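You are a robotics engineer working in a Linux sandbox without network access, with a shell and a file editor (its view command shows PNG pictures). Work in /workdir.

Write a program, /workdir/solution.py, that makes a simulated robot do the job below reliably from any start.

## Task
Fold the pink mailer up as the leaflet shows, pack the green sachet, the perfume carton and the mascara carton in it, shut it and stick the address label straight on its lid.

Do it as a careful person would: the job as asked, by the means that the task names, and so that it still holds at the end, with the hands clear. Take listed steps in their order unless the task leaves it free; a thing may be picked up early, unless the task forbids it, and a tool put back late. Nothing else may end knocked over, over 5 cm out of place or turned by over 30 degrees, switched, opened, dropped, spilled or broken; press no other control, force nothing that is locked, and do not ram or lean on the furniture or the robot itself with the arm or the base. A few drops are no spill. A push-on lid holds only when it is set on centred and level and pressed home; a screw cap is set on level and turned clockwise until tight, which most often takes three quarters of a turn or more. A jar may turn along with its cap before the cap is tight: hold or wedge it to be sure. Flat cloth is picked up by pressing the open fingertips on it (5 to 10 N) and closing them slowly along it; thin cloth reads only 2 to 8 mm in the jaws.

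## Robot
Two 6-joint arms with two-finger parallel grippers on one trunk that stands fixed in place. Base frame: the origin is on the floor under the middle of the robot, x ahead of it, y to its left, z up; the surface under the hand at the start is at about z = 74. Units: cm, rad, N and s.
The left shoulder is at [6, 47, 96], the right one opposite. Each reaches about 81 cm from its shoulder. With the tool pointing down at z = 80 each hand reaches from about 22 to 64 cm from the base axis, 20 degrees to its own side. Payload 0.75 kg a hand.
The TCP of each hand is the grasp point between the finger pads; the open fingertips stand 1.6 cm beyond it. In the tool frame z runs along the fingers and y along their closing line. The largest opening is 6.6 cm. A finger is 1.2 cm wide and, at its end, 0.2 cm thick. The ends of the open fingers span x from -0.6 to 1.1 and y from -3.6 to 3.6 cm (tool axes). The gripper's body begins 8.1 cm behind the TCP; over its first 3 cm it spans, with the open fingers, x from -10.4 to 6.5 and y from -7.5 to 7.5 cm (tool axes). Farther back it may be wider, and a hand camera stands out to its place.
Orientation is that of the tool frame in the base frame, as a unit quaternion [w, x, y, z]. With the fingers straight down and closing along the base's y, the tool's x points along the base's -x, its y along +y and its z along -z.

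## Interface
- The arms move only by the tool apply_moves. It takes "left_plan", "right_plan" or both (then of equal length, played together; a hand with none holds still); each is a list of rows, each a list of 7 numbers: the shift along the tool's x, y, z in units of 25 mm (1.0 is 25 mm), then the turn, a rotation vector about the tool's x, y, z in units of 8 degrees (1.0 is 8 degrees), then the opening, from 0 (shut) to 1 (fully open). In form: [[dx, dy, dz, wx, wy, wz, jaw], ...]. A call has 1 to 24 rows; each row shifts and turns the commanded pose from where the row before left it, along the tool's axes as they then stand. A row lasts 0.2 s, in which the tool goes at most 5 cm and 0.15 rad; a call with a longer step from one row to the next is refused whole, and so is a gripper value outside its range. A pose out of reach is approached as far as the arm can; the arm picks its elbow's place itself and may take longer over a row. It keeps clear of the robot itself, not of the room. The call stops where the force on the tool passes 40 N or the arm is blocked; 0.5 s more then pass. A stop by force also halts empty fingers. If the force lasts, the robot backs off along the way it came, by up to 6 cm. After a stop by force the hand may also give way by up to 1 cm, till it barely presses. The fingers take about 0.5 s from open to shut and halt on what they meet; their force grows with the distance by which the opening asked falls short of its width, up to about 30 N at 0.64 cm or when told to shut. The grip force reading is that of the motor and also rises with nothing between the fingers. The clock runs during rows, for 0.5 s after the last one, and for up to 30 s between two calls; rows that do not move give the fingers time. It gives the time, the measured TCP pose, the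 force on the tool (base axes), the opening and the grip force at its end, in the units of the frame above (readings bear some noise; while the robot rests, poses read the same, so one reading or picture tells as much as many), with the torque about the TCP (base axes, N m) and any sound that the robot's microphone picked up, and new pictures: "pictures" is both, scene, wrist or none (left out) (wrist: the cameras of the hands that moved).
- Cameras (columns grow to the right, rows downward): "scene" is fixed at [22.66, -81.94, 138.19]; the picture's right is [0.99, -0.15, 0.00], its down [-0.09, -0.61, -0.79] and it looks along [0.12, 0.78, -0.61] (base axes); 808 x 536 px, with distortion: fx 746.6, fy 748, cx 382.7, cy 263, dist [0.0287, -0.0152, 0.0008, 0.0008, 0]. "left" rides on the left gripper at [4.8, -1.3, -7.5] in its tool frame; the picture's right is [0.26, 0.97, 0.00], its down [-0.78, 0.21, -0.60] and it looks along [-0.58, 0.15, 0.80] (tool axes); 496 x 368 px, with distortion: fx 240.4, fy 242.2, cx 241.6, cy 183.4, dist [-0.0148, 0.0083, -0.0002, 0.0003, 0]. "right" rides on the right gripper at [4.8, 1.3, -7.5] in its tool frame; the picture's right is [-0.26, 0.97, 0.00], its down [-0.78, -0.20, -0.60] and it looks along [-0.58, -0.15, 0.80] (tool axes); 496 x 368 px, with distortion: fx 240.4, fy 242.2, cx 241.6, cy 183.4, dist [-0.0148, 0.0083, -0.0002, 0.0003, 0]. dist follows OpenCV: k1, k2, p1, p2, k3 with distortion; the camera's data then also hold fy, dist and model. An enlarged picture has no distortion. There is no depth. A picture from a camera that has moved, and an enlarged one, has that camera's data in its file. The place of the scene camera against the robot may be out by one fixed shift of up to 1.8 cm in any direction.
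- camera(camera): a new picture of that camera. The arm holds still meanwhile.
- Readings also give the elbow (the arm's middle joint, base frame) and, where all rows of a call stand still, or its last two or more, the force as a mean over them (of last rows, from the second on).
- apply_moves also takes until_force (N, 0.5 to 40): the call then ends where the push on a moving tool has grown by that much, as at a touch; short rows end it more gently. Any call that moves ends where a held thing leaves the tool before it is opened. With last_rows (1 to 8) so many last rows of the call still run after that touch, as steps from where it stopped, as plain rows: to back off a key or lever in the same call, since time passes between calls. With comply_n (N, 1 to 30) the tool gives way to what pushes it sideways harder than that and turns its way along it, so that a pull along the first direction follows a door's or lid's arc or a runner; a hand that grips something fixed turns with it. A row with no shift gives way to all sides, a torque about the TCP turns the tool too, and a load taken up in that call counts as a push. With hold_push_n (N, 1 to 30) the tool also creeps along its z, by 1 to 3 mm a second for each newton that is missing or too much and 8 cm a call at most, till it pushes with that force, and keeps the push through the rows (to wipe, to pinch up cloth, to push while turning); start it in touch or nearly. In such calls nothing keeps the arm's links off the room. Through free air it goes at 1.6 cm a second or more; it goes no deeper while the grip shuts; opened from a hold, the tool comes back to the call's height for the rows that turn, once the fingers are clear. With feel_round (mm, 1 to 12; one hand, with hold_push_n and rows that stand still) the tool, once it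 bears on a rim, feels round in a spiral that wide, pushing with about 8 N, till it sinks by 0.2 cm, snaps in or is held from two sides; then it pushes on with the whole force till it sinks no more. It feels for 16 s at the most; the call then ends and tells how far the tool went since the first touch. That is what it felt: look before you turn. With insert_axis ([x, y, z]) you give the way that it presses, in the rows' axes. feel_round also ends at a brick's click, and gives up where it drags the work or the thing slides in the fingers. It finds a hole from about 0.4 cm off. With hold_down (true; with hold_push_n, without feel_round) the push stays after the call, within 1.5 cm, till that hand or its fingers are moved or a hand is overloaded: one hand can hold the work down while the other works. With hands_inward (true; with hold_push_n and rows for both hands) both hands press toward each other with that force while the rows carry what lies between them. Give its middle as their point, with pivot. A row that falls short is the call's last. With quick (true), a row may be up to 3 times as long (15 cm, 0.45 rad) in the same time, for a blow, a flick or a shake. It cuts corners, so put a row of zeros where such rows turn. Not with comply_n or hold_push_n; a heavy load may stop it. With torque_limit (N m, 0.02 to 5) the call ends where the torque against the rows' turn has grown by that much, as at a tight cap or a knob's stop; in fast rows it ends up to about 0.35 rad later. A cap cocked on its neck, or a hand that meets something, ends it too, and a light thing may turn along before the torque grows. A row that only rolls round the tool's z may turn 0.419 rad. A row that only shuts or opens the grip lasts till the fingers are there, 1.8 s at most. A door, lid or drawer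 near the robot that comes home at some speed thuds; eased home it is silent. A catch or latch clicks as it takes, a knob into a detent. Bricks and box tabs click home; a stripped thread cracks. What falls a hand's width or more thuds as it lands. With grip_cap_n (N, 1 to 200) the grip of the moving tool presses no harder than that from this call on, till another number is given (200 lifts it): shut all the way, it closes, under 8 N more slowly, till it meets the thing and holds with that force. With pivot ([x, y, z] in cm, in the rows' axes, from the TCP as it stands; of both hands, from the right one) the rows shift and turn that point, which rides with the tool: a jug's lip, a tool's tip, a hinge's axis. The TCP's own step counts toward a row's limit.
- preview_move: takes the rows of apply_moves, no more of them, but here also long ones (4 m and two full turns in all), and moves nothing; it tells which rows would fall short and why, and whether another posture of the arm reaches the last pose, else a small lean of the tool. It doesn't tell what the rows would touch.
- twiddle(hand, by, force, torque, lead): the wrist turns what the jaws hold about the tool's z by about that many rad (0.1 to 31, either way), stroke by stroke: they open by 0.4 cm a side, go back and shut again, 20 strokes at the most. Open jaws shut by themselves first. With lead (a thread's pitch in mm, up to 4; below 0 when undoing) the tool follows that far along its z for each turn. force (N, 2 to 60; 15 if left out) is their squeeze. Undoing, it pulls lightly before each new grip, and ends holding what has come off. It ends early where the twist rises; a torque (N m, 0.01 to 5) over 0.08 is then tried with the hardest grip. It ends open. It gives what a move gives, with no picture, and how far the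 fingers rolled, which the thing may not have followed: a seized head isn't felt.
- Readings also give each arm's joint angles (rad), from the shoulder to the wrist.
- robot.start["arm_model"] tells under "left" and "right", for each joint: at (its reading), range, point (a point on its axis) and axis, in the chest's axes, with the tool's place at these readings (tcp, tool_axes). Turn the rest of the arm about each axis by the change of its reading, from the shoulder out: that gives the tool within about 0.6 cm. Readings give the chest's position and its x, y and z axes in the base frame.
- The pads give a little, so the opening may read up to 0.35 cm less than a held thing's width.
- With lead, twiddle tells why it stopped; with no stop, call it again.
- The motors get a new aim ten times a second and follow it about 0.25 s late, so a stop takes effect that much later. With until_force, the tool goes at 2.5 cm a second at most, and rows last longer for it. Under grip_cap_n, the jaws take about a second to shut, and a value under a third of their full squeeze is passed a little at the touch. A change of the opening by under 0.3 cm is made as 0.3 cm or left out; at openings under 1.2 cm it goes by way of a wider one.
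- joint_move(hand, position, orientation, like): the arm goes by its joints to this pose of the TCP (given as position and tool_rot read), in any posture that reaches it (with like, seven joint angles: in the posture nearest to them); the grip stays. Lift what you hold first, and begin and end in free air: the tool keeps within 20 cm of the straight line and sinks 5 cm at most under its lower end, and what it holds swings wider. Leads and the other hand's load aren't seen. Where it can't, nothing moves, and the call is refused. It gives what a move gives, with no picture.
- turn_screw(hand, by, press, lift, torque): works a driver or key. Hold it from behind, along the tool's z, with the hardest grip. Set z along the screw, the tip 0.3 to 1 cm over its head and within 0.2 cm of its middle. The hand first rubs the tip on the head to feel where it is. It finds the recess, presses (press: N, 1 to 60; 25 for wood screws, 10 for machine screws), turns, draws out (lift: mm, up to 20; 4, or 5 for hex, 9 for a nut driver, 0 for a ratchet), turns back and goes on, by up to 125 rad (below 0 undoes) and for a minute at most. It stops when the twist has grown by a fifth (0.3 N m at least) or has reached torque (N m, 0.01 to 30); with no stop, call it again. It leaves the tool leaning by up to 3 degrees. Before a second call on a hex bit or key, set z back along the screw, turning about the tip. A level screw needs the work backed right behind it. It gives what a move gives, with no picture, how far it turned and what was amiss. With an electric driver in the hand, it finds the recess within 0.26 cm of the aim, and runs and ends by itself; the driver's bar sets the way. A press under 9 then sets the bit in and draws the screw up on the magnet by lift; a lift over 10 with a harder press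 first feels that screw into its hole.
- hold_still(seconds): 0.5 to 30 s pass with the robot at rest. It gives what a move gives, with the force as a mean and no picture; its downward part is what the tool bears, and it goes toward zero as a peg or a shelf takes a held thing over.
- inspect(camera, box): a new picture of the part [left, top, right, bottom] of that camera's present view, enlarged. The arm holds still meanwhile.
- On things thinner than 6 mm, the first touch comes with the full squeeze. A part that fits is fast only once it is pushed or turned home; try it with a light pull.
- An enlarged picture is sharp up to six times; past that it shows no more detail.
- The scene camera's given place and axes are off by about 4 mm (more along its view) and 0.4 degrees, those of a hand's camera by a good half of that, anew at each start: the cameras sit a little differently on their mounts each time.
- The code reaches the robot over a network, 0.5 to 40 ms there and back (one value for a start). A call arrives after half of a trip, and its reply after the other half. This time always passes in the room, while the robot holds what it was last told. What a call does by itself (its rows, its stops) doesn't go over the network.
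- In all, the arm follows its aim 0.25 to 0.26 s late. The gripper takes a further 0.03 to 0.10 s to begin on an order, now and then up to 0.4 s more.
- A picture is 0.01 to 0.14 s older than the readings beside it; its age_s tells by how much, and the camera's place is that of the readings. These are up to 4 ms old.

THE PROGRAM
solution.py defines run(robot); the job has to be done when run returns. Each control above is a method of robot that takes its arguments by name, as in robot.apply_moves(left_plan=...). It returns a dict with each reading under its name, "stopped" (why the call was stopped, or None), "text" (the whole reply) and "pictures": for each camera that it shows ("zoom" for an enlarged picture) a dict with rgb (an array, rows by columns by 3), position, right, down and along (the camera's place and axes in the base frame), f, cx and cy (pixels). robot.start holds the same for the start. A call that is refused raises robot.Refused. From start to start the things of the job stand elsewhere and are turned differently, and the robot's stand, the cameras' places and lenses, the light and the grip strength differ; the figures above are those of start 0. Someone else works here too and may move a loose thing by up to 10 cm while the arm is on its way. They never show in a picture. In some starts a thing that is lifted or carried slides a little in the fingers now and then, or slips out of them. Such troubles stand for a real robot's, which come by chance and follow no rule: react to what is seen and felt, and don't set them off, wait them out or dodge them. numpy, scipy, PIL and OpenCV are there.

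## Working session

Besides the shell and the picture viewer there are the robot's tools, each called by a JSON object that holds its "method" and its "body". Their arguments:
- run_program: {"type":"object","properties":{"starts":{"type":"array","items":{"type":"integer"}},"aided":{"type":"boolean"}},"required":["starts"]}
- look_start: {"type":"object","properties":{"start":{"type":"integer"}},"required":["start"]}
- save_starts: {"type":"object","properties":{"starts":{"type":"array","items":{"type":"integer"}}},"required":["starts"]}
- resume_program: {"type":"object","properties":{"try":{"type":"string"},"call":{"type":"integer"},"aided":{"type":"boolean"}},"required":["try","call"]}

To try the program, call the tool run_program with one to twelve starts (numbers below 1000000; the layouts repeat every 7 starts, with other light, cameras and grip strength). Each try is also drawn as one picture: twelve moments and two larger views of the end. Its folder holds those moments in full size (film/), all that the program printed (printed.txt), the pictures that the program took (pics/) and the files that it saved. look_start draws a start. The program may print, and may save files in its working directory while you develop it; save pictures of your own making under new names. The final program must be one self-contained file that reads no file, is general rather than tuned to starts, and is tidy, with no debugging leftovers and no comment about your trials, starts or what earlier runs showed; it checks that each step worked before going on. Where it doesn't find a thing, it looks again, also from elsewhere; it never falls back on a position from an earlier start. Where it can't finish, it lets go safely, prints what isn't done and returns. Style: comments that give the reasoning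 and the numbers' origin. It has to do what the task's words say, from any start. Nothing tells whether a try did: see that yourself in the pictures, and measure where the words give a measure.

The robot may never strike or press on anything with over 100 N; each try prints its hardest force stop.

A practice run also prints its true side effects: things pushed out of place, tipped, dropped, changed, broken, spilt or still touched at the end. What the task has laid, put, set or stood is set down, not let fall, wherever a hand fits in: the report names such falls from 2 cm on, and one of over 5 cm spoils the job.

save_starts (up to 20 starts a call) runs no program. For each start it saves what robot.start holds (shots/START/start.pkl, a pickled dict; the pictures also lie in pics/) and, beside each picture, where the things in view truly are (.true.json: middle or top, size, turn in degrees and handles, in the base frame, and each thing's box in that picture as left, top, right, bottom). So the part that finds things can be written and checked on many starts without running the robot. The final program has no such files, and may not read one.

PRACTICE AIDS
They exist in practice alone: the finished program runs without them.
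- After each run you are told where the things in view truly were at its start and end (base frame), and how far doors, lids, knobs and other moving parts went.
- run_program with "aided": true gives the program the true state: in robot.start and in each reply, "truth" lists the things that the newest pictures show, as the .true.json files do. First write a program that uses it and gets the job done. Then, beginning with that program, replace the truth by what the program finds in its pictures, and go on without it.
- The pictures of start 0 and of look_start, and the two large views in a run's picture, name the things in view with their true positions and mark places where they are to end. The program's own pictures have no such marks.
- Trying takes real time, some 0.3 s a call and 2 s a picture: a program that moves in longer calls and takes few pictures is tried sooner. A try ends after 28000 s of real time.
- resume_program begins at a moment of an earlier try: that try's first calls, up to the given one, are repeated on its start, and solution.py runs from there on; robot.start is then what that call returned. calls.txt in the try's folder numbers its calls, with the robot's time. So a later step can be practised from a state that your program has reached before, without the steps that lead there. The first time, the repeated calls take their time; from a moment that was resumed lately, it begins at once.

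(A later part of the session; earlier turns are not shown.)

{"method": "run_program", "body": {"starts": [0,1,2,3,4,5,6], "aided": true}}

```text
start 0: the program ran to its end; ended at 692 s after 253 calls; force stops 6, the hardest at 40 N; side effects: none; picture: runs/063_start0/film.png
truly, at the start (base frame, cm): pink mailer middle [34.6, -5.7, 74.1], turned -59.0 degrees; green sachet middle [45.7, -35.1, 78.4], turned -89.0 degrees; pink mailer inside top [35.0, -5.5, 74.3], turned -59.0 degrees; perfume carton middle [38.2, -35.3, 77.2], turned -86.0 degrees; mascara carton middle [30.7, -35.4, 77.2], turned -80.0 degrees; address label middle [35.7, 37.3, 81.5], turned -73.0 degrees; pink mailer back wall middle [42.2, -1.2, 74.1], turned to -0.0 degrees (shut 90.0, open 0.0); pink mailer left back ear middle [36.2, 8.6, 74.1], turned to 0.0 degrees (shut 90.0, open 0.0); pink mailer left outer wall middle [28.2, 5.1, 74.1], turned to -0.0 degrees (shut 90.0, open 0.0); pink mailer left wall top middle [26.4, 8.0, 74.1], turned to 0.0 degrees (shut 90.0, open 0.0); sample block middle [37.7, -35.3, 75.2], turned -89.0 degrees; pink mailer front wall middle [27.1, -10.2, 74.1], turned to 0.0 degrees (shut 90.0, open 0.0); pink mailer left front ear middle [21.3, -0.3, 74.1], turned to -0.0 degrees (shut 90.0, open 0.0); pink mailer lid middle [49.6, 3.3, 74.1], turned to -0.0 degrees (shut 90.0, open 0.0); pink mailer left inner wall middle [24.7, 11.0, 74.1], turned to 0.0 degrees (shut 90.0, open 0.0); pink mailer left lid wing middle [44.2, 12.3, 74.1], turned to 0.0 degrees (shut 90.0, open 0.0)
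truly, at the end (base frame, cm): pink mailer middle [37.1, 3.8, 74.1], turned -92.0 degrees; green sachet middle [45.7, -35.1, 78.4], turned -89.0 degrees; pink mailer inside top [37.5, 3.8, 74.3], turned -92.0 degrees; perfume carton middle [38.2, -35.3, 77.2], turned -86.0 degrees; mascara carton middle [30.7, -35.4, 77.2], turned -80.0 degrees; address label middle [35.6, 37.4, 81.5], turned -73.0 degrees; pink mailer right lid wing middle [42.6, -6.9, 86.0], turned to 1.0 degrees (shut 90.0, open 0.0); pink mailer left lid wing middle [42.8, 14.0, 86.0], turned to 16.8 degrees (shut 90.0, open 0.0); pink mailer right wall top middle [36.7, -5.2, 80.5], turned to 78.9 degrees (shut 90.0, open 0.0); label feeder middle [39.5, 38.6, 77.7], turned -73.0 degrees; pink mailer left inner wall middle [37.9, 23.2, 74.2], turned to -0.0 degrees (shut 90.0, open 0.0); pink mailer right outer wall middle [36.7, -5.5, 77.3], turned to 89.6 degrees (shut 90.0, open 0.0); pink mailer right front ear middle [33.5, -5.0, 77.2], turned to 89.5 degrees (shut 90.0, open 0.0); pink mailer right inner wall middle [36.8, -4.8, 77.5], turned to 100.3 degrees (shut 90.0, open 0.0); pink mailer left wall top middle [37.7, 19.8, 74.2], turned to 0.0 degrees (shut 90.0, open 0.0); pink mailer right back ear middle [40.0, -5.3, 77.2], turned to 89.5 degrees (shut 90.0, open 0.0)
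truly, parts that move: pink mailer back wall turns from 90 (shut) to 0 (open) degrees: -0 at the start, -0.1 to 106.6 on the way, 88.7 at the end; pink mailer left back ear turns from 90 (shut) to 0 (open) degrees: 0 at the start, -14.4 to 151.6 on the way, 85.5 at the end; pink mailer left outer wall turns from 90 (shut) to 0 (open) degrees: -0 at the start, -0 to 2.6 on the way, 0 at the end; pink mailer left wall top turns from 90 (shut) to 0 (open) degrees: 0 at the start, -0.1 to 0.8 on the way, 0 at the end; pink mailer front wall turns from 90 (shut) to 0 (open) degrees: 0 at the start, 0 to 147.1 on the way, 88.4 at the end; pink mailer left front ear turns from 90 (shut) to 0 (open) degrees: -0 at the start, -27.9 to 153.3 on the way, 86.5 at the end; pink mailer lid turns from 90 (shut) to 0 (open) degrees: -0 at the start, -2.1 to 6.1 on the way, -0.2 at the end; pink mailer left inner wall turns from 90 (shut) to 0 (open) degrees: 0 at the start, -0.1 to 0.5 on the way, -0 at the end
done: square the blank up 11 40
trouble with creasing the front wall: stopped in row 8 (right hand): the force on the tool passed its limit at 40 N (the readings are from after the stop); the commanded pose is now the measured one
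trouble with the back wall: stopped in row 18 (left hand): the force on the tool passed its limit at 40 N (the readings are from after the stop); the commanded pose is now the measured one
done: raise the front and back walls 64 212
done: fold the ears in 105 312
done: lock the right side wall 154 437
trouble with the left side wall: the inner panel would not lift
trouble with the left side wall: stopped in row 3 (left hand): the force on the tool passed its limit at 40 N (the readings are from after the stop); the commanded pose is now the measured one
trouble with the left side wall: stopped in row 8 (left hand): the force on the tool passed its limit at 40 N (the readings are from after the stop); the commanded pose is now the measured one
trouble with the left side wall: stopped in row 3 (left hand): the force on the tool passed its limit at 40 N (the readings are from after the stop); the commanded pose is now the measured one
trouble with the left side wall: stopped in row 4 (left hand): the force on the tool passed its limit at 40 N (the readings are from after the stop); the commanded pose is now the measured one
gave up on the left side wall at 253

start 1: the program ran to its end; ended at 497 s after 185 calls; force stops 1, the hardest at 40 N; side effects: none; picture: runs/063_start1/film.png
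truly, at the start (base frame, cm): pink mailer middle [35.0, -4.4, 74.1], turned -60.0 degrees; green sachet middle [48.2, -32.6, 78.4], turned -91.0 degrees; pink mailer inside top [35.4, -4.2, 74.3], turned -60.0 degrees; perfume carton middle [40.7, -32.4, 77.2], turned -89.0 degrees; mascara carton middle [33.2, -32.3, 77.2], turned -83.0 degrees; address label middle [39.2, 38.8, 81.5], turned -110.0 degrees; sample block middle [40.2, -32.4, 75.2], turned -91.0 degrees; pink mailer left outer wall middle [28.8, 6.4, 74.1], turned to -0.0 degrees (shut 90.0, open 0.0); pink mailer right inner wall middle [44.7, -21.3, 74.1], turned to 0.0 degrees (shut 90.0, open 0.0); pink mailer left back ear middle [36.9, 9.9, 74.1], turned to 0.0 degrees (shut 90.0, open 0.0); pink mailer right wall top middle [43.0, -18.3, 74.1], turned to 0.0 degrees (shut 90.0, open 0.0); pink mailer back wall middle [42.7, 0.0, 74.1], turned to -0.0 degrees (shut 90.0, open 0.0); pink mailer right front ear middle [33.2, -18.7, 74.1], turned to -0.0 degrees (shut 90.0, open 0.0); pink mailer left wall top middle [27.1, 9.5, 74.1], turned to 0.0 degrees (shut 90.0, open 0.0); pink mailer right outer wall middle [41.3, -15.3, 74.1], turned to -0.0 degrees (shut 90.0, open 0.0); pink mailer left front ear middle [21.8, 1.3, 74.1], turned to -0.0 degrees (shut 90.0, open 0.0)
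truly, at the end (base frame, cm): pink mailer middle [27.2, -17.8, 79.8], turned -80.0 degrees; green sachet middle [49.0, -36.2, 78.4], turned -90.0 degrees; perfume carton middle [41.5, -36.1, 77.2], turned -88.0 degrees; mascara carton middle [34.3, -35.4, 77.2], turned -81.0 degrees; address label middle [39.2, 38.8, 81.5], turned -110.0 degrees; pink mailer left front ear middle [28.5, -8.5, 83.3], turned to 91.8 degrees (shut 90.0, open 0.0); pink mailer left inner wall middle [24.3, 1.4, 79.8], turned to 0.8 degrees (shut 90.0, open 0.0); pink mailer left wall top middle [24.6, -2.0, 79.8], turned to 1.0 degrees (shut 90.0, open 0.0); pink mailer left outer wall middle [25.1, -5.5, 79.8], turned to 1.3 degrees (shut 90.0, open 0.0); pink mailer right wall top middle [34.7, -29.7, 80.2], turned to 39.1 degrees (shut 90.0, open 0.0); pink mailer left lid wing middle [37.5, -5.5, 74.9], turned to 17.1 degrees (shut 90.0, open 0.0); pink mailer right front ear middle [31.5, -26.2, 83.3], turned to 89.1 degrees (shut 90.0, open 0.0); pink mailer right outer wall middle [31.5, -28.4, 80.0], turned to 54.3 degrees (shut 90.0, open 0.0); pink mailer left back ear middle [29.1, -8.2, 76.7], turned to 87.2 degrees (shut 90.0, open 0.0); sample block middle [41.0, -36.2, 75.2], turned -90.0 degrees; pink mailer front wall middle [29.8, -17.3, 85.8], turned to 87.6 degrees (shut 90.0, open 0.0)
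truly, parts that move: pink mailer left outer wall turns from 90 (shut) to 0 (open) degrees: -0 at the start, -0 to 3.8 on the way, 1.3 at the end; pink mailer right inner wall turns from 90 (shut) to 0 (open) degrees: 0 at the start, -0.4 to 122 on the way, 70.9 at the end; pink mailer left back ear turns from 90 (shut) to 0 (open) degrees: 0 at the start, -14.5 to 155.3 on the way, 87.2 at the end; pink mailer right wall top turns from 90 (shut) to 0 (open) degrees: 0 at the start, -1 to 75.5 on the way, 39.1 at the end; pink mailer back wall turns from 90 (shut) to 0 (open) degrees: -0 at the start, -0 to 129 on the way, 81.3 at the end; pink mailer right front ear turns from 90 (shut) to 0 (open) degrees: -0 at the start, -28.3 to 155.3 on the way, 89.1 at the end; pink mailer left wall top turns from 90 (shut) to 0 (open) degrees: 0 at the start, 0 to 1 on the way, 1 at the end; pink mailer right outer wall turns from 90 (shut) to 0 (open) degrees: -0 at the start, -0.1 to 93.4 on the way, 54.3 at the end
done: square the blank up 9 29
done: raise the front and back walls 48 149
done: fold the ears in 89 250
trouble with the right side wall: stopped in row 6 (right hand): the force on the tool passed its limit at 40 N (the readings are from after the stop); the commanded pose is now the measured one
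trouble with the right side wall: the left hand cannot reach [ 35.8 -18.2  83. ]
gave up on the right side wall at 185

start 2: the program ran to its end; ended at 543 s after 200 calls; force stops 6, the hardest at 51 N; side effects: none; picture: runs/063_start2/film.png
truly, at the start (base frame, cm): pink mailer middle [37.0, -1.5, 74.1], turned -85.0 degrees; green sachet middle [46.6, -34.2, 78.4], turned -90.0 degrees; pink mailer inside top [37.4, -1.5, 74.3], turned -85.0 degrees; perfume carton middle [39.1, -34.2, 77.2], turned -87.0 degrees; mascara carton middle [31.6, -34.2, 77.2], turned -81.0 degrees; address label middle [38.8, 37.5, 81.5], turned -105.0 degrees; pink mailer left outer wall middle [35.8, 10.9, 74.1], turned to -0.0 degrees (shut 90.0, open 0.0); pink mailer left front ear middle [27.3, 9.2, 74.1], turned to -0.0 degrees (shut 90.0, open 0.0); pink mailer front wall middle [28.2, -2.3, 74.1], turned to 0.0 degrees (shut 90.0, open 0.0); pink mailer left wall top middle [35.5, 14.4, 74.1], turned to 0.0 degrees (shut 90.0, open 0.0); pink mailer left back ear middle [44.6, 10.7, 74.1], turned to 0.0 degrees (shut 90.0, open 0.0); pink mailer back wall middle [45.7, -0.7, 74.1], turned to -0.0 degrees (shut 90.0, open 0.0); pink mailer left inner wall middle [35.2, 17.8, 74.1], turned to 0.0 degrees (shut 90.0, open 0.0); pink mailer right outer wall middle [38.1, -14.0, 74.1], turned to -0.0 degrees (shut 90.0, open 0.0); pink mailer right front ear middle [29.4, -13.7, 74.1], turned to -0.0 degrees (shut 90.0, open 0.0); pink mailer left lid wing middle [53.4, 10.5, 74.1], turned to 0.0 degrees (shut 90.0, open 0.0)
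truly, at the end (base frame, cm): pink mailer middle [37.9, 2.7, 74.1], turned -87.0 degrees; green sachet middle [46.6, -34.2, 78.4], turned -90.0 degrees; pink mailer inside top [38.3, 2.7, 74.3], turned -87.0 degrees; perfume carton middle [39.1, -34.2, 77.2], turned -87.0 degrees; mascara carton middle [31.6, -34.2, 77.2], turned -81.0 degrees; address label middle [38.8, 37.5, 81.5], turned -105.0 degrees; pink mailer right lid wing middle [44.5, -7.5, 86.0], turned to 1.2 degrees (shut 90.0, open 0.0); pink mailer left lid wing middle [42.6, 13.4, 86.0], turned to 17.8 degrees (shut 90.0, open 0.0); pink mailer right wall top middle [38.5, -6.3, 80.5], turned to 80.0 degrees (shut 90.0, open 0.0); pink mailer left inner wall middle [36.8, 22.0, 74.2], turned to -0.0 degrees (shut 90.0, open 0.0); label feeder middle [42.7, 36.4, 77.7], turned -105.0 degrees; pink mailer left wall top middle [37.0, 18.6, 74.2], turned to 0.0 degrees (shut 90.0, open 0.0); pink mailer right outer wall middle [38.5, -6.7, 77.3], turned to 89.6 degrees (shut 90.0, open 0.0); pink mailer right front ear middle [35.2, -6.5, 77.2], turned to 89.5 degrees (shut 90.0, open 0.0); pink mailer right inner wall middle [38.4, -6.0, 77.5], turned to 99.2 degrees (shut 90.0, open 0.0); pink mailer left front ear middle [34.2, 11.5, 77.2], turned to 88.7 degrees (shut 90.0, open 0.0)
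truly, parts that move: pink mailer left outer wall turns from 90 (shut) to 0 (open) degrees: -0 at the start, -0 to 1.9 on the way, 0 at the end; pink mailer left front ear turns from 90 (shut) to 0 (open) degrees: -0 at the start, -26.6 to 156.8 on the way, 88.7 at the end; pink mailer front wall turns from 90 (shut) to 0 (open) degrees: 0 at the start, 0 to 146.1 on the way, 88.1 at the end; pink mailer left wall top turns from 90 (shut) to 0 (open) degrees: 0 at the start, 0 to 0.7 on the way, 0 at the end; pink mailer left back ear turns from 90 (shut) to 0 (open) degrees: 0 at the start, -13.7 to 155 on the way, 87.9 at the end; pink mailer back wall turns from 90 (shut) to 0 (open) degrees: -0 at the start, -0.1 to 139.1 on the way, 88.3 at the end; pink mailer left inner wall turns from 90 (shut) to 0 (open) degrees: 0 at the start, -0.1 to 0 on the way, -0 at the end; pink mailer right outer wall turns from 90 (shut) to 0 (open) degrees: -0 at the start, -0.1 to 90.7 on the way, 89.6 at the end
done: square the blank up 8 26
done: raise the front and back walls 48 147
done: fold the ears in 89 248
trouble with the right side wall: stopped in row 3 (right hand): the force on the tool passed its limit at 40 N (the readings are from after the stop); the commanded pose is now the measured one
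done: lock the right side wall 154 412
trouble with the left side wall: stopped in row 8 (left hand): the force on the tool passed its limit at 46 N (the readings are from after the stop); the commanded pose is now the measured one
trouble with the left side wall: stopped in row 8 (left hand): the force on the tool passed its limit at 51 N (the readings are from after the stop); the commanded pose is now the measured one
trouble with the left side wall: stopped in row 6 (left hand): the force on the tool passed its limit at 40 N (the readings are from after the stop); the commanded pose is now the measured one
trouble with the left side wall: stopped in row 8 (left hand): the force on the tool passed its limit at 40 N (the readings are from after the stop); the commanded pose is now the measured one
trouble with the left side wall: stopped in row 4 (left hand): the force on the tool passed its limit at 51 N (the readings are from after the stop); the commanded pose is now the measured one
gave up on the left side wall at 200

start 3: the program ran to its end; ended at 449 s after 161 calls; force stops 5, the hardest at 50 N; side effects: none; picture: runs/063_start3/film.png
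truly, at the start (base frame, cm): pink mailer middle [35.9, -0.2, 74.1], turned -84.0 degrees; green sachet middle [50.6, -35.1, 78.4], turned -103.0 degrees; pink mailer inside top [36.3, -0.2, 74.3], turned -84.0 degrees; perfume carton middle [43.3, -33.5, 77.2], turned -100.0 degrees; mascara carton middle [36.0, -31.8, 77.2], turned -94.0 degrees; address label middle [39.7, 38.1, 81.5], turned -116.0 degrees; pink mailer right inner wall middle [37.8, -19.5, 74.1], turned to 0.0 degrees (shut 90.0, open 0.0); pink mailer right wall top middle [37.5, -16.1, 74.1], turned to 0.0 degrees (shut 90.0, open 0.0); pink mailer right outer wall middle [37.1, -12.6, 74.1], turned to -0.0 degrees (shut 90.0, open 0.0); pink mailer right front ear middle [28.4, -12.5, 74.1], turned to -0.0 degrees (shut 90.0, open 0.0); sample block middle [42.8, -33.3, 75.2], turned -103.0 degrees; pink mailer left outer wall middle [34.7, 12.2, 74.1], turned to -0.0 degrees (shut 90.0, open 0.0); pink mailer right back ear middle [45.7, -10.8, 74.1], turned to 0.0 degrees (shut 90.0, open 0.0); pink mailer left wall top middle [34.3, 15.7, 74.1], turned to 0.0 degrees (shut 90.0, open 0.0); pink mailer left front ear middle [26.1, 10.4, 74.1], turned to -0.0 degrees (shut 90.0, open 0.0); pink mailer left back ear middle [43.4, 12.1, 74.1], turned to 0.0 degrees (shut 90.0, open 0.0)
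truly, at the end (base frame, cm): pink mailer middle [37.9, -2.2, 74.1], turned -92.0 degrees; green sachet middle [51.4, -34.6, 78.4], turned -100.0 degrees; pink mailer inside top [38.3, -2.2, 74.3], turned -92.0 degrees; perfume carton middle [44.3, -33.4, 77.2], turned -97.0 degrees; mascara carton middle [33.1, -31.1, 77.4], turned -128.0 degrees; address label middle [39.7, 38.1, 81.5], turned -116.0 degrees; pink mailer left lid wing middle [45.8, 7.9, 85.9], turned to 16.4 degrees (shut 90.0, open 0.0); pink mailer right lid wing middle [45.5, -13.1, 85.7], turned to 1.3 degrees (shut 90.0, open 0.0); pink mailer left inner wall middle [38.8, 17.2, 74.2], turned to -0.1 degrees (shut 90.0, open 0.0); pink mailer right inner wall middle [37.1, -21.6, 74.2], turned to 0.0 degrees (shut 90.0, open 0.0); pink mailer left wall top middle [38.6, 13.8, 74.2], turned to 0.2 degrees (shut 90.0, open 0.0); pink mailer right wall top middle [37.2, -18.2, 74.2], turned to -0.0 degrees (shut 90.0, open 0.0); pink mailer left front ear middle [34.9, 6.9, 77.3], turned to 90.3 degrees (shut 90.0, open 0.0); pink mailer left back ear middle [42.1, 6.7, 77.6], turned to 87.7 degrees (shut 90.0, open 0.0); sample block middle [43.9, -33.3, 75.2], turned -100.0 degrees; pink mailer left outer wall middle [38.5, 10.3, 74.2], turned to 0.0 degrees (shut 90.0, open 0.0)
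truly, parts that move: pink mailer right inner wall turns from 90 (shut) to 0 (open) degrees: 0 at the start, -0.1 to 0.2 on the way, 0 at the end; pink mailer right wall top turns from 90 (shut) to 0 (open) degrees: 0 at the start, 0 to 0.5 on the way, -0 at the end; pink mailer right outer wall turns from 90 (shut) to 0 (open) degrees: -0 at the start, -0 to 0.6 on the way, 0 at the end; pink mailer right front ear turns from 90 (shut) to 0 (open) degrees: -0 at the start, -27.9 to 158.9 on the way, 91.3 at the end; pink mailer left outer wall turns from 90 (shut) to 0 (open) degrees: -0 at the start, -0 to 1.6 on the way, 0 at the end; pink mailer right back ear turns from 90 (shut) to 0 (open) degrees: 0 at the start, -4.3 to 156 on the way, 89.8 at the end; pink mailer left wall top turns from 90 (shut) to 0 (open) degrees: 0 at the start, 0 to 0.6 on the way, 0.2 at the end; pink mailer left front ear turns from 90 (shut) to 0 (open) degrees: -0 at the start, -12.1 to 157.3 on the way, 90.3 at the end
done: square the blank up 8 26
trouble with creasing the front wall: stopped in row 5 (right hand): the force on the tool passed its limit at 40 N (the readings are from after the stop); the commanded pose is now the measured one
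done: raise the front and back walls 58 174
done: fold the ears in 100 278
trouble with the right side wall: the inner panel would not lift
trouble with the right side wall: stopped in row 8 (right hand): the force on the tool passed its limit at 50 N (the readings are from after the stop); the commanded pose is now the measured one
trouble with the right side wall: stopped in row 8 (right hand): the force on the tool passed its limit at 47 N (the readings are from after the stop); the commanded pose is now the measured one
trouble with the right side wall: stopped in row 3 (right hand): the force on the tool passed its limit at 49 N (the readings are from after the stop); the commanded pose is now the measured one
trouble with the right side wall: stopped in row 8 (right hand): the force on the tool passed its limit at 41 N (the readings are from after the stop); the commanded pose is now the measured one
gave up on the right side wall at 161

start 4: the program ran to its end; ended at 442 s after 163 calls; force stops 1, the hardest at 40 N; side effects: swap box is still touched; swap box left side is still touched; swap box left inner is still touched; swap box front is still touched; swap box right roll is still touched; swap box right inner is still touched; picture: runs/063_start4/film.png
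truly, at the start (base frame, cm): pink mailer middle [35.2, 2.4, 74.1], turned -67.0 degrees; green sachet middle [48.5, -32.4, 78.4], turned -75.0 degrees; pink mailer inside top [35.6, 2.5, 74.3], turned -67.0 degrees; perfume carton middle [41.2, -34.3, 77.2], turned -73.0 degrees; mascara carton middle [33.9, -36.2, 77.2], turned -67.0 degrees; address label middle [34.3, 39.5, 81.5], turned -99.0 degrees; sample block middle [40.7, -34.5, 75.2], turned -75.0 degrees; pink mailer left outer wall middle [30.3, 13.8, 74.1], turned to -0.0 degrees (shut 90.0, open 0.0); pink mailer left back ear middle [38.6, 16.4, 74.1], turned to 0.0 degrees (shut 90.0, open 0.0); pink mailer left wall top middle [28.9, 17.0, 74.1], turned to 0.0 degrees (shut 90.0, open 0.0); pink mailer left front ear middle [22.7, 9.5, 74.1], turned to -0.0 degrees (shut 90.0, open 0.0); pink mailer back wall middle [43.3, 5.9, 74.1], turned to -0.0 degrees (shut 90.0, open 0.0); pink mailer left inner wall middle [27.5, 20.2, 74.1], turned to 0.0 degrees (shut 90.0, open 0.0); pink mailer right inner wall middle [42.9, -15.5, 74.1], turned to 0.0 degrees (shut 90.0, open 0.0); pink mailer right front ear middle [31.9, -11.6, 74.1], turned to -0.0 degrees (shut 90.0, open 0.0); pink mailer front wall middle [27.2, -1.1, 74.1], turned to 0.0 degrees (shut 90.0, open 0.0)
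truly, at the end (base frame, cm): pink mailer middle [2.8, -35.0, 90.0], turned -47.0 degrees; green sachet middle [48.5, -32.4, 78.4], turned -75.0 degrees; perfume carton middle [41.2, -34.3, 77.2], turned -73.0 degrees; mascara carton middle [33.9, -36.2, 77.2], turned -67.0 degrees; address label middle [34.3, 39.5, 81.5], turned -99.0 degrees; pink mailer right outer wall middle [8.1, -39.3, 97.0], turned to 91.5 degrees (shut 90.0, open 0.0); pink mailer right inner wall middle [6.6, -37.2, 96.6], turned to 82.2 degrees (shut 90.0, open 0.0); pink mailer right front ear middle [4.8, -40.9, 98.0], turned to 96.7 degrees (shut 90.0, open 0.0); pink mailer right wall top middle [7.6, -37.3, 99.6], turned to 61.5 degrees (shut 90.0, open 0.0); pink mailer back wall middle [7.5, -30.0, 91.0], turned to 79.4 degrees (shut 90.0, open 0.0); pink mailer front wall middle [-2.4, -36.8, 94.3], turned to 79.2 degrees (shut 90.0, open 0.0); pink mailer right lid wing middle [14.4, -31.4, 102.7], turned to -0.2 degrees (shut 90.0, open 0.0); pink mailer lid middle [8.1, -24.6, 97.7], turned to -0.4 degrees (shut 90.0, open 0.0); pink mailer left back ear middle [0.0, -25.2, 87.6], turned to 86.1 degrees (shut 90.0, open 0.0); pink mailer left front ear middle [-5.9, -29.3, 89.7], turned to 87.9 degrees (shut 90.0, open 0.0); pink mailer left outer wall middle [-4.6, -26.4, 85.3], turned to 22.4 degrees (shut 90.0, open 0.0)
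truly, parts that move: pink mailer left outer wall turns from 90 (shut) to 0 (open) degrees: -0 at the start, -1.6 to 22.4 on the way, 22.4 at the end; pink mailer left back ear turns from 90 (shut) to 0 (open) degrees: 0 at the start, -14.6 to 152.4 on the way, 86.1 at the end; pink mailer left wall top turns from 90 (shut) to 0 (open) degrees: 0 at the start, 0 to 1.1 on the way, 0.3 at the end; pink mailer left front ear turns from 90 (shut) to 0 (open) degrees: -0 at the start, -27.9 to 155.1 on the way, 87.9 at the end; pink mailer back wall turns from 90 (shut) to 0 (open) degrees: -0 at the start, -0.1 to 139.2 on the way, 79.4 at the end; pink mailer left inner wall turns from 90 (shut) to 0 (open) degrees: 0 at the start, -0.1 to 0 on the way, -0.1 at the end; pink mailer right inner wall turns from 90 (shut) to 0 (open) degrees: 0 at the start, -0.2 to 120.7 on the way, 82.2 at the end; pink mailer right front ear turns from 90 (shut) to 0 (open) degrees: -0 at the start, -27.9 to 158.4 on the way, 96.7 at the end
done: square the blank up 11 39
done: raise the front and back walls 61 180
done: fold the ears in 102 281
trouble with the right side wall: stopped in row 6 (left hand): the force on the tool passed its limit at 40 N (the readings are from after the stop); the commanded pose is now the measured one
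trouble with the right side wall: a pose was out of reach
stopped while withdrawing: a pose was out of reach
stopped while withdrawing: a pose was out of reach
stopped while withdrawing: a pose was out of reach
gave up on the hands could not be taken clear at 163

start 5: the program ran to its end; ended at 479 s after 174 calls; force stops 4, the hardest at 52 N; side effects: none; picture: runs/063_start5/film.png
truly, at the start (base frame, cm): pink mailer middle [36.6, 3.9, 74.1], turned -123.0 degrees; green sachet middle [45.9, -33.4, 78.4], turned -95.0 degrees; pink mailer inside top [36.9, 3.7, 74.3], turned -123.0 degrees; perfume carton middle [38.5, -32.7, 77.2], turned -92.0 degrees; mascara carton middle [31.0, -32.0, 77.2], turned -86.0 degrees; address label middle [43.8, 37.4, 81.5], turned -104.0 degrees; sample block middle [38.0, -32.7, 75.2], turned -95.0 degrees; pink mailer front wall middle [29.2, 8.6, 74.1], turned to 0.0 degrees (shut 90.0, open 0.0); pink mailer right lid wing middle [45.7, -14.4, 74.1], turned to 0.0 degrees (shut 90.0, open 0.0); pink mailer right front ear middle [23.1, -1.2, 74.1], turned to -0.0 degrees (shut 90.0, open 0.0); pink mailer right back ear middle [37.7, -10.5, 74.1], turned to 0.0 degrees (shut 90.0, open 0.0); pink mailer left front ear middle [35.5, 18.2, 74.1], turned to -0.0 degrees (shut 90.0, open 0.0); pink mailer right outer wall middle [29.9, -6.7, 74.1], turned to -0.0 degrees (shut 90.0, open 0.0); pink mailer left outer wall middle [43.3, 14.4, 74.1], turned to -0.0 degrees (shut 90.0, open 0.0); pink mailer right wall top middle [28.0, -9.6, 74.1], turned to 0.0 degrees (shut 90.0, open 0.0); pink mailer right inner wall middle [26.1, -12.5, 74.1], turned to 0.0 degrees (shut 90.0, open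 0.0)
truly, at the end (base frame, cm): pink mailer middle [35.6, -1.3, 74.1], turned -88.0 degrees; green sachet middle [47.1, -32.4, 78.4], turned -96.0 degrees; pink mailer inside top [36.0, -1.3, 74.3], turned -88.0 degrees; perfume carton middle [39.7, -31.5, 77.2], turned -94.0 degrees; mascara carton middle [32.2, -30.7, 77.2], turned -88.0 degrees; address label middle [43.8, 37.4, 81.5], turned -104.0 degrees; pink mailer left lid wing middle [43.2, 9.4, 85.7], turned to 15.0 degrees (shut 90.0, open 0.0); pink mailer right lid wing middle [44.6, -11.5, 85.6], turned to 1.2 degrees (shut 90.0, open 0.0); pink mailer left inner wall middle [34.7, 18.1, 74.2], turned to -0.1 degrees (shut 90.0, open 0.0); pink mailer right inner wall middle [36.4, -20.7, 74.2], turned to 0.0 degrees (shut 90.0, open 0.0); sample block middle [39.2, -31.5, 75.2], turned -96.0 degrees; pink mailer left wall top middle [34.9, 14.6, 74.2], turned to 0.1 degrees (shut 90.0, open 0.0); pink mailer right wall top middle [36.2, -17.3, 74.2], turned to 0.1 degrees (shut 90.0, open 0.0); pink mailer left front ear middle [31.8, 7.4, 77.4], turned to 91.5 degrees (shut 90.0, open 0.0); pink mailer left back ear middle [39.2, 7.9, 77.7], turned to 88.1 degrees (shut 90.0, open 0.0); pink mailer right front ear middle [32.5, -10.5, 77.4], turned to 89.3 degrees (shut 90.0, open 0.0)
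truly, parts that move: pink mailer front wall turns from 90 (shut) to 0 (open) degrees: 0 at the start, 0 to 145.6 on the way, 84.9 at the end; pink mailer right lid wing turns from 90 (shut) to 0 (open) degrees: 0 at the start, 0 to 5.4 on the way, 1.2 at the end; pink mailer right front ear turns from 90 (shut) to 0 (open) degrees: -0 at the start, -25.2 to 155.9 on the way, 89.3 at the end; pink mailer right back ear turns from 90 (shut) to 0 (open) degrees: 0 at the start, -1.1 to 154.6 on the way, 88.4 at the end; pink mailer left front ear turns from 90 (shut) to 0 (open) degrees: -0 at the start, -25.2 to 159.3 on the way, 91.5 at the end; pink mailer right outer wall turns from 90 (shut) to 0 (open) degrees: -0 at the start, -0 to 0.5 on the way, 0.1 at the end; pink mailer left outer wall turns from 90 (shut) to 0 (open) degrees: -0 at the start, -0 to 1.8 on the way, 0.1 at the end; pink mailer right wall top turns from 90 (shut) to 0 (open) degrees: 0 at the start, 0 to 5.4 on the way, 0.1 at the end
done: square the blank up 9 30
trouble with creasing the front wall: stopped in row 2 (right hand): the force on the tool passed its limit at 40 N (the readings are from after the stop); the commanded pose is now the measured one
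done: raise the front and back walls 45 142
done: fold the ears in 86 243
trouble with the right side wall: the inner panel would not lift
trouble with the right side wall: the inner panel would not lift
trouble with the right side wall: stopped in row 8 (right hand): the force on the tool passed its limit at 46 N (the readings are from after the stop); the commanded pose is now the measured one
trouble with the right side wall: stopped in row 8 (right hand): the force on the tool passed its limit at 52 N (the readings are from after the stop); the commanded pose is now the measured one
trouble with the right side wall: stopped in row 8 (right hand): the force on the tool passed its limit at 52 N (the readings are from after the stop); the commanded pose is now the measured one
gave up on the right side wall at 174

start 6: the program ran to its end; ended at 664 s after 250 calls; force stops 2, the hardest at 50 N; side effects: none; picture: runs/063_start6/film.png
truly, at the start (base frame, cm): pink mailer middle [35.6, 2.9, 74.1], turned -103.0 degrees; green sachet middle [46.9, -32.9, 78.4], turned -79.0 degrees; pink mailer inside top [36.0, 2.8, 74.3], turned -103.0 degrees; perfume carton middle [39.6, -34.4, 77.2], turned -76.0 degrees; mascara carton middle [32.2, -35.8, 77.2], turned -70.0 degrees; address label middle [35.5, 40.6, 81.5], turned -120.0 degrees; pink mailer right inner wall middle [31.2, -16.1, 74.1], turned to 0.0 degrees (shut 90.0, open 0.0); sample block middle [39.1, -34.5, 75.2], turned -79.0 degrees; pink mailer right wall top middle [32.0, -12.7, 74.1], turned to 0.0 degrees (shut 90.0, open 0.0); pink mailer front wall middle [27.0, 4.8, 74.1], turned to 0.0 degrees (shut 90.0, open 0.0); pink mailer right outer wall middle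 [32.8, -9.3, 74.1], turned to -0.0 degrees (shut 90.0, open 0.0); pink mailer right back ear middle [41.5, -10.3, 74.1], turned to 0.0 degrees (shut 90.0, open 0.0); pink mailer left outer wall middle [38.3, 15.0, 74.1], turned to -0.0 degrees (shut 90.0, open 0.0); pink mailer left front ear middle [29.7, 16.0, 74.1], turned to -0.0 degrees (shut 90.0, open 0.0); pink mailer back wall middle [44.2, 0.9, 74.1], turned to -0.0 degrees (shut 90.0, open 0.0); pink mailer left wall top middle [39.1, 18.4, 74.1], turned to 0.0 degrees (shut 90.0, open 0.0)
truly, at the end (base frame, cm): pink mailer middle [33.8, -8.3, 74.1], turned -90.0 degrees; green sachet middle [48.0, -35.6, 78.4], turned -78.0 degrees; pink mailer inside top [34.2, -8.3, 74.3], turned -90.0 degrees; perfume carton middle [40.6, -37.1, 77.2], turned -76.0 degrees; mascara carton middle [33.3, -38.4, 77.2], turned -71.0 degrees; address label middle [35.5, 40.6, 81.5], turned -120.0 degrees; pink mailer left lid wing middle [42.6, 2.2, 85.6], turned to 5.4 degrees (shut 90.0, open 0.0); pink mailer right lid wing middle [42.6, -18.9, 85.5], turned to 1.1 degrees (shut 90.0, open 0.0); pink mailer left inner wall middle [34.0, 11.2, 74.2], turned to -0.1 degrees (shut 90.0, open 0.0); pink mailer right inner wall middle [33.6, -27.7, 74.2], turned to 0.2 degrees (shut 90.0, open 0.0); pink mailer left wall top middle [33.9, 7.7, 74.2], turned to 0.2 degrees (shut 90.0, open 0.0); pink mailer right wall top middle [33.7, -24.2, 74.2], turned to 0.3 degrees (shut 90.0, open 0.0); sample block middle [40.1, -37.2, 75.2], turned -79.0 degrees; pink mailer left front ear middle [30.4, 0.7, 77.4], turned to 91.4 degrees (shut 90.0, open 0.0); pink mailer left back ear middle [37.9, 1.0, 77.7], turned to 84.2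 degrees (shut 90.0, open 0.0); pink mailer left outer wall middle [33.9, 4.2, 74.2], turned to 0.0 degrees (shut 90.0, open 0.0)
truly, parts that move: pink mailer right inner wall turns from 90 (shut) to 0 (open) degrees: 0 at the start, -0.1 to 0.2 on the way, 0.2 at the end; pink mailer right wall top turns from 90 (shut) to 0 (open) degrees: 0 at the start, 0 to 0.9 on the way, 0.3 at the end; pink mailer front wall turns from 90 (shut) to 0 (open) degrees: 0 at the start, 0 to 145.8 on the way, 84.8 at the end; pink mailer right outer wall turns from 90 (shut) to 0 (open) degrees: -0 at the start, -0.1 to 0.2 on the way, 0 at the end; pink mailer right back ear turns from 90 (shut) to 0 (open) degrees: 0 at the start, -3.6 to 154.3 on the way, 88 at the end; pink mailer left outer wall turns from 90 (shut) to 0 (open) degrees: -0 at the start, -0 to 2.2 on the way, 0 at the end; pink mailer left front ear turns from 90 (shut) to 0 (open) degrees: -0 at the start, -25.9 to 159.3 on the way, 91.4 at the end; pink mailer back wall turns from 90 (shut) to 0 (open) degrees: -0 at the start, -0.1 to 130 on the way, 74.1 at the end
done: square the blank up 8 27
trouble with creasing the front wall: stopped in row 5 (right hand): the force on the tool passed its limit at 40 N (the readings are from after the stop); the commanded pose is now the measured one
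done: raise the front and back walls 53 164
done: fold the ears in 94 267
trouble with the right side wall: the inner panel would not lift
trouble with the right side wall: the inner panel would not lift
trouble with the right side wall: the inner panel would not lift
trouble with the right side wall: the inner panel would not lift
trouble with the right side wall: stopped in row 8 (right hand): the force on the tool passed its limit at 50 N (the readings are from after the stop); the commanded pose is now the measured one
gave up on the right side wall at 250
```

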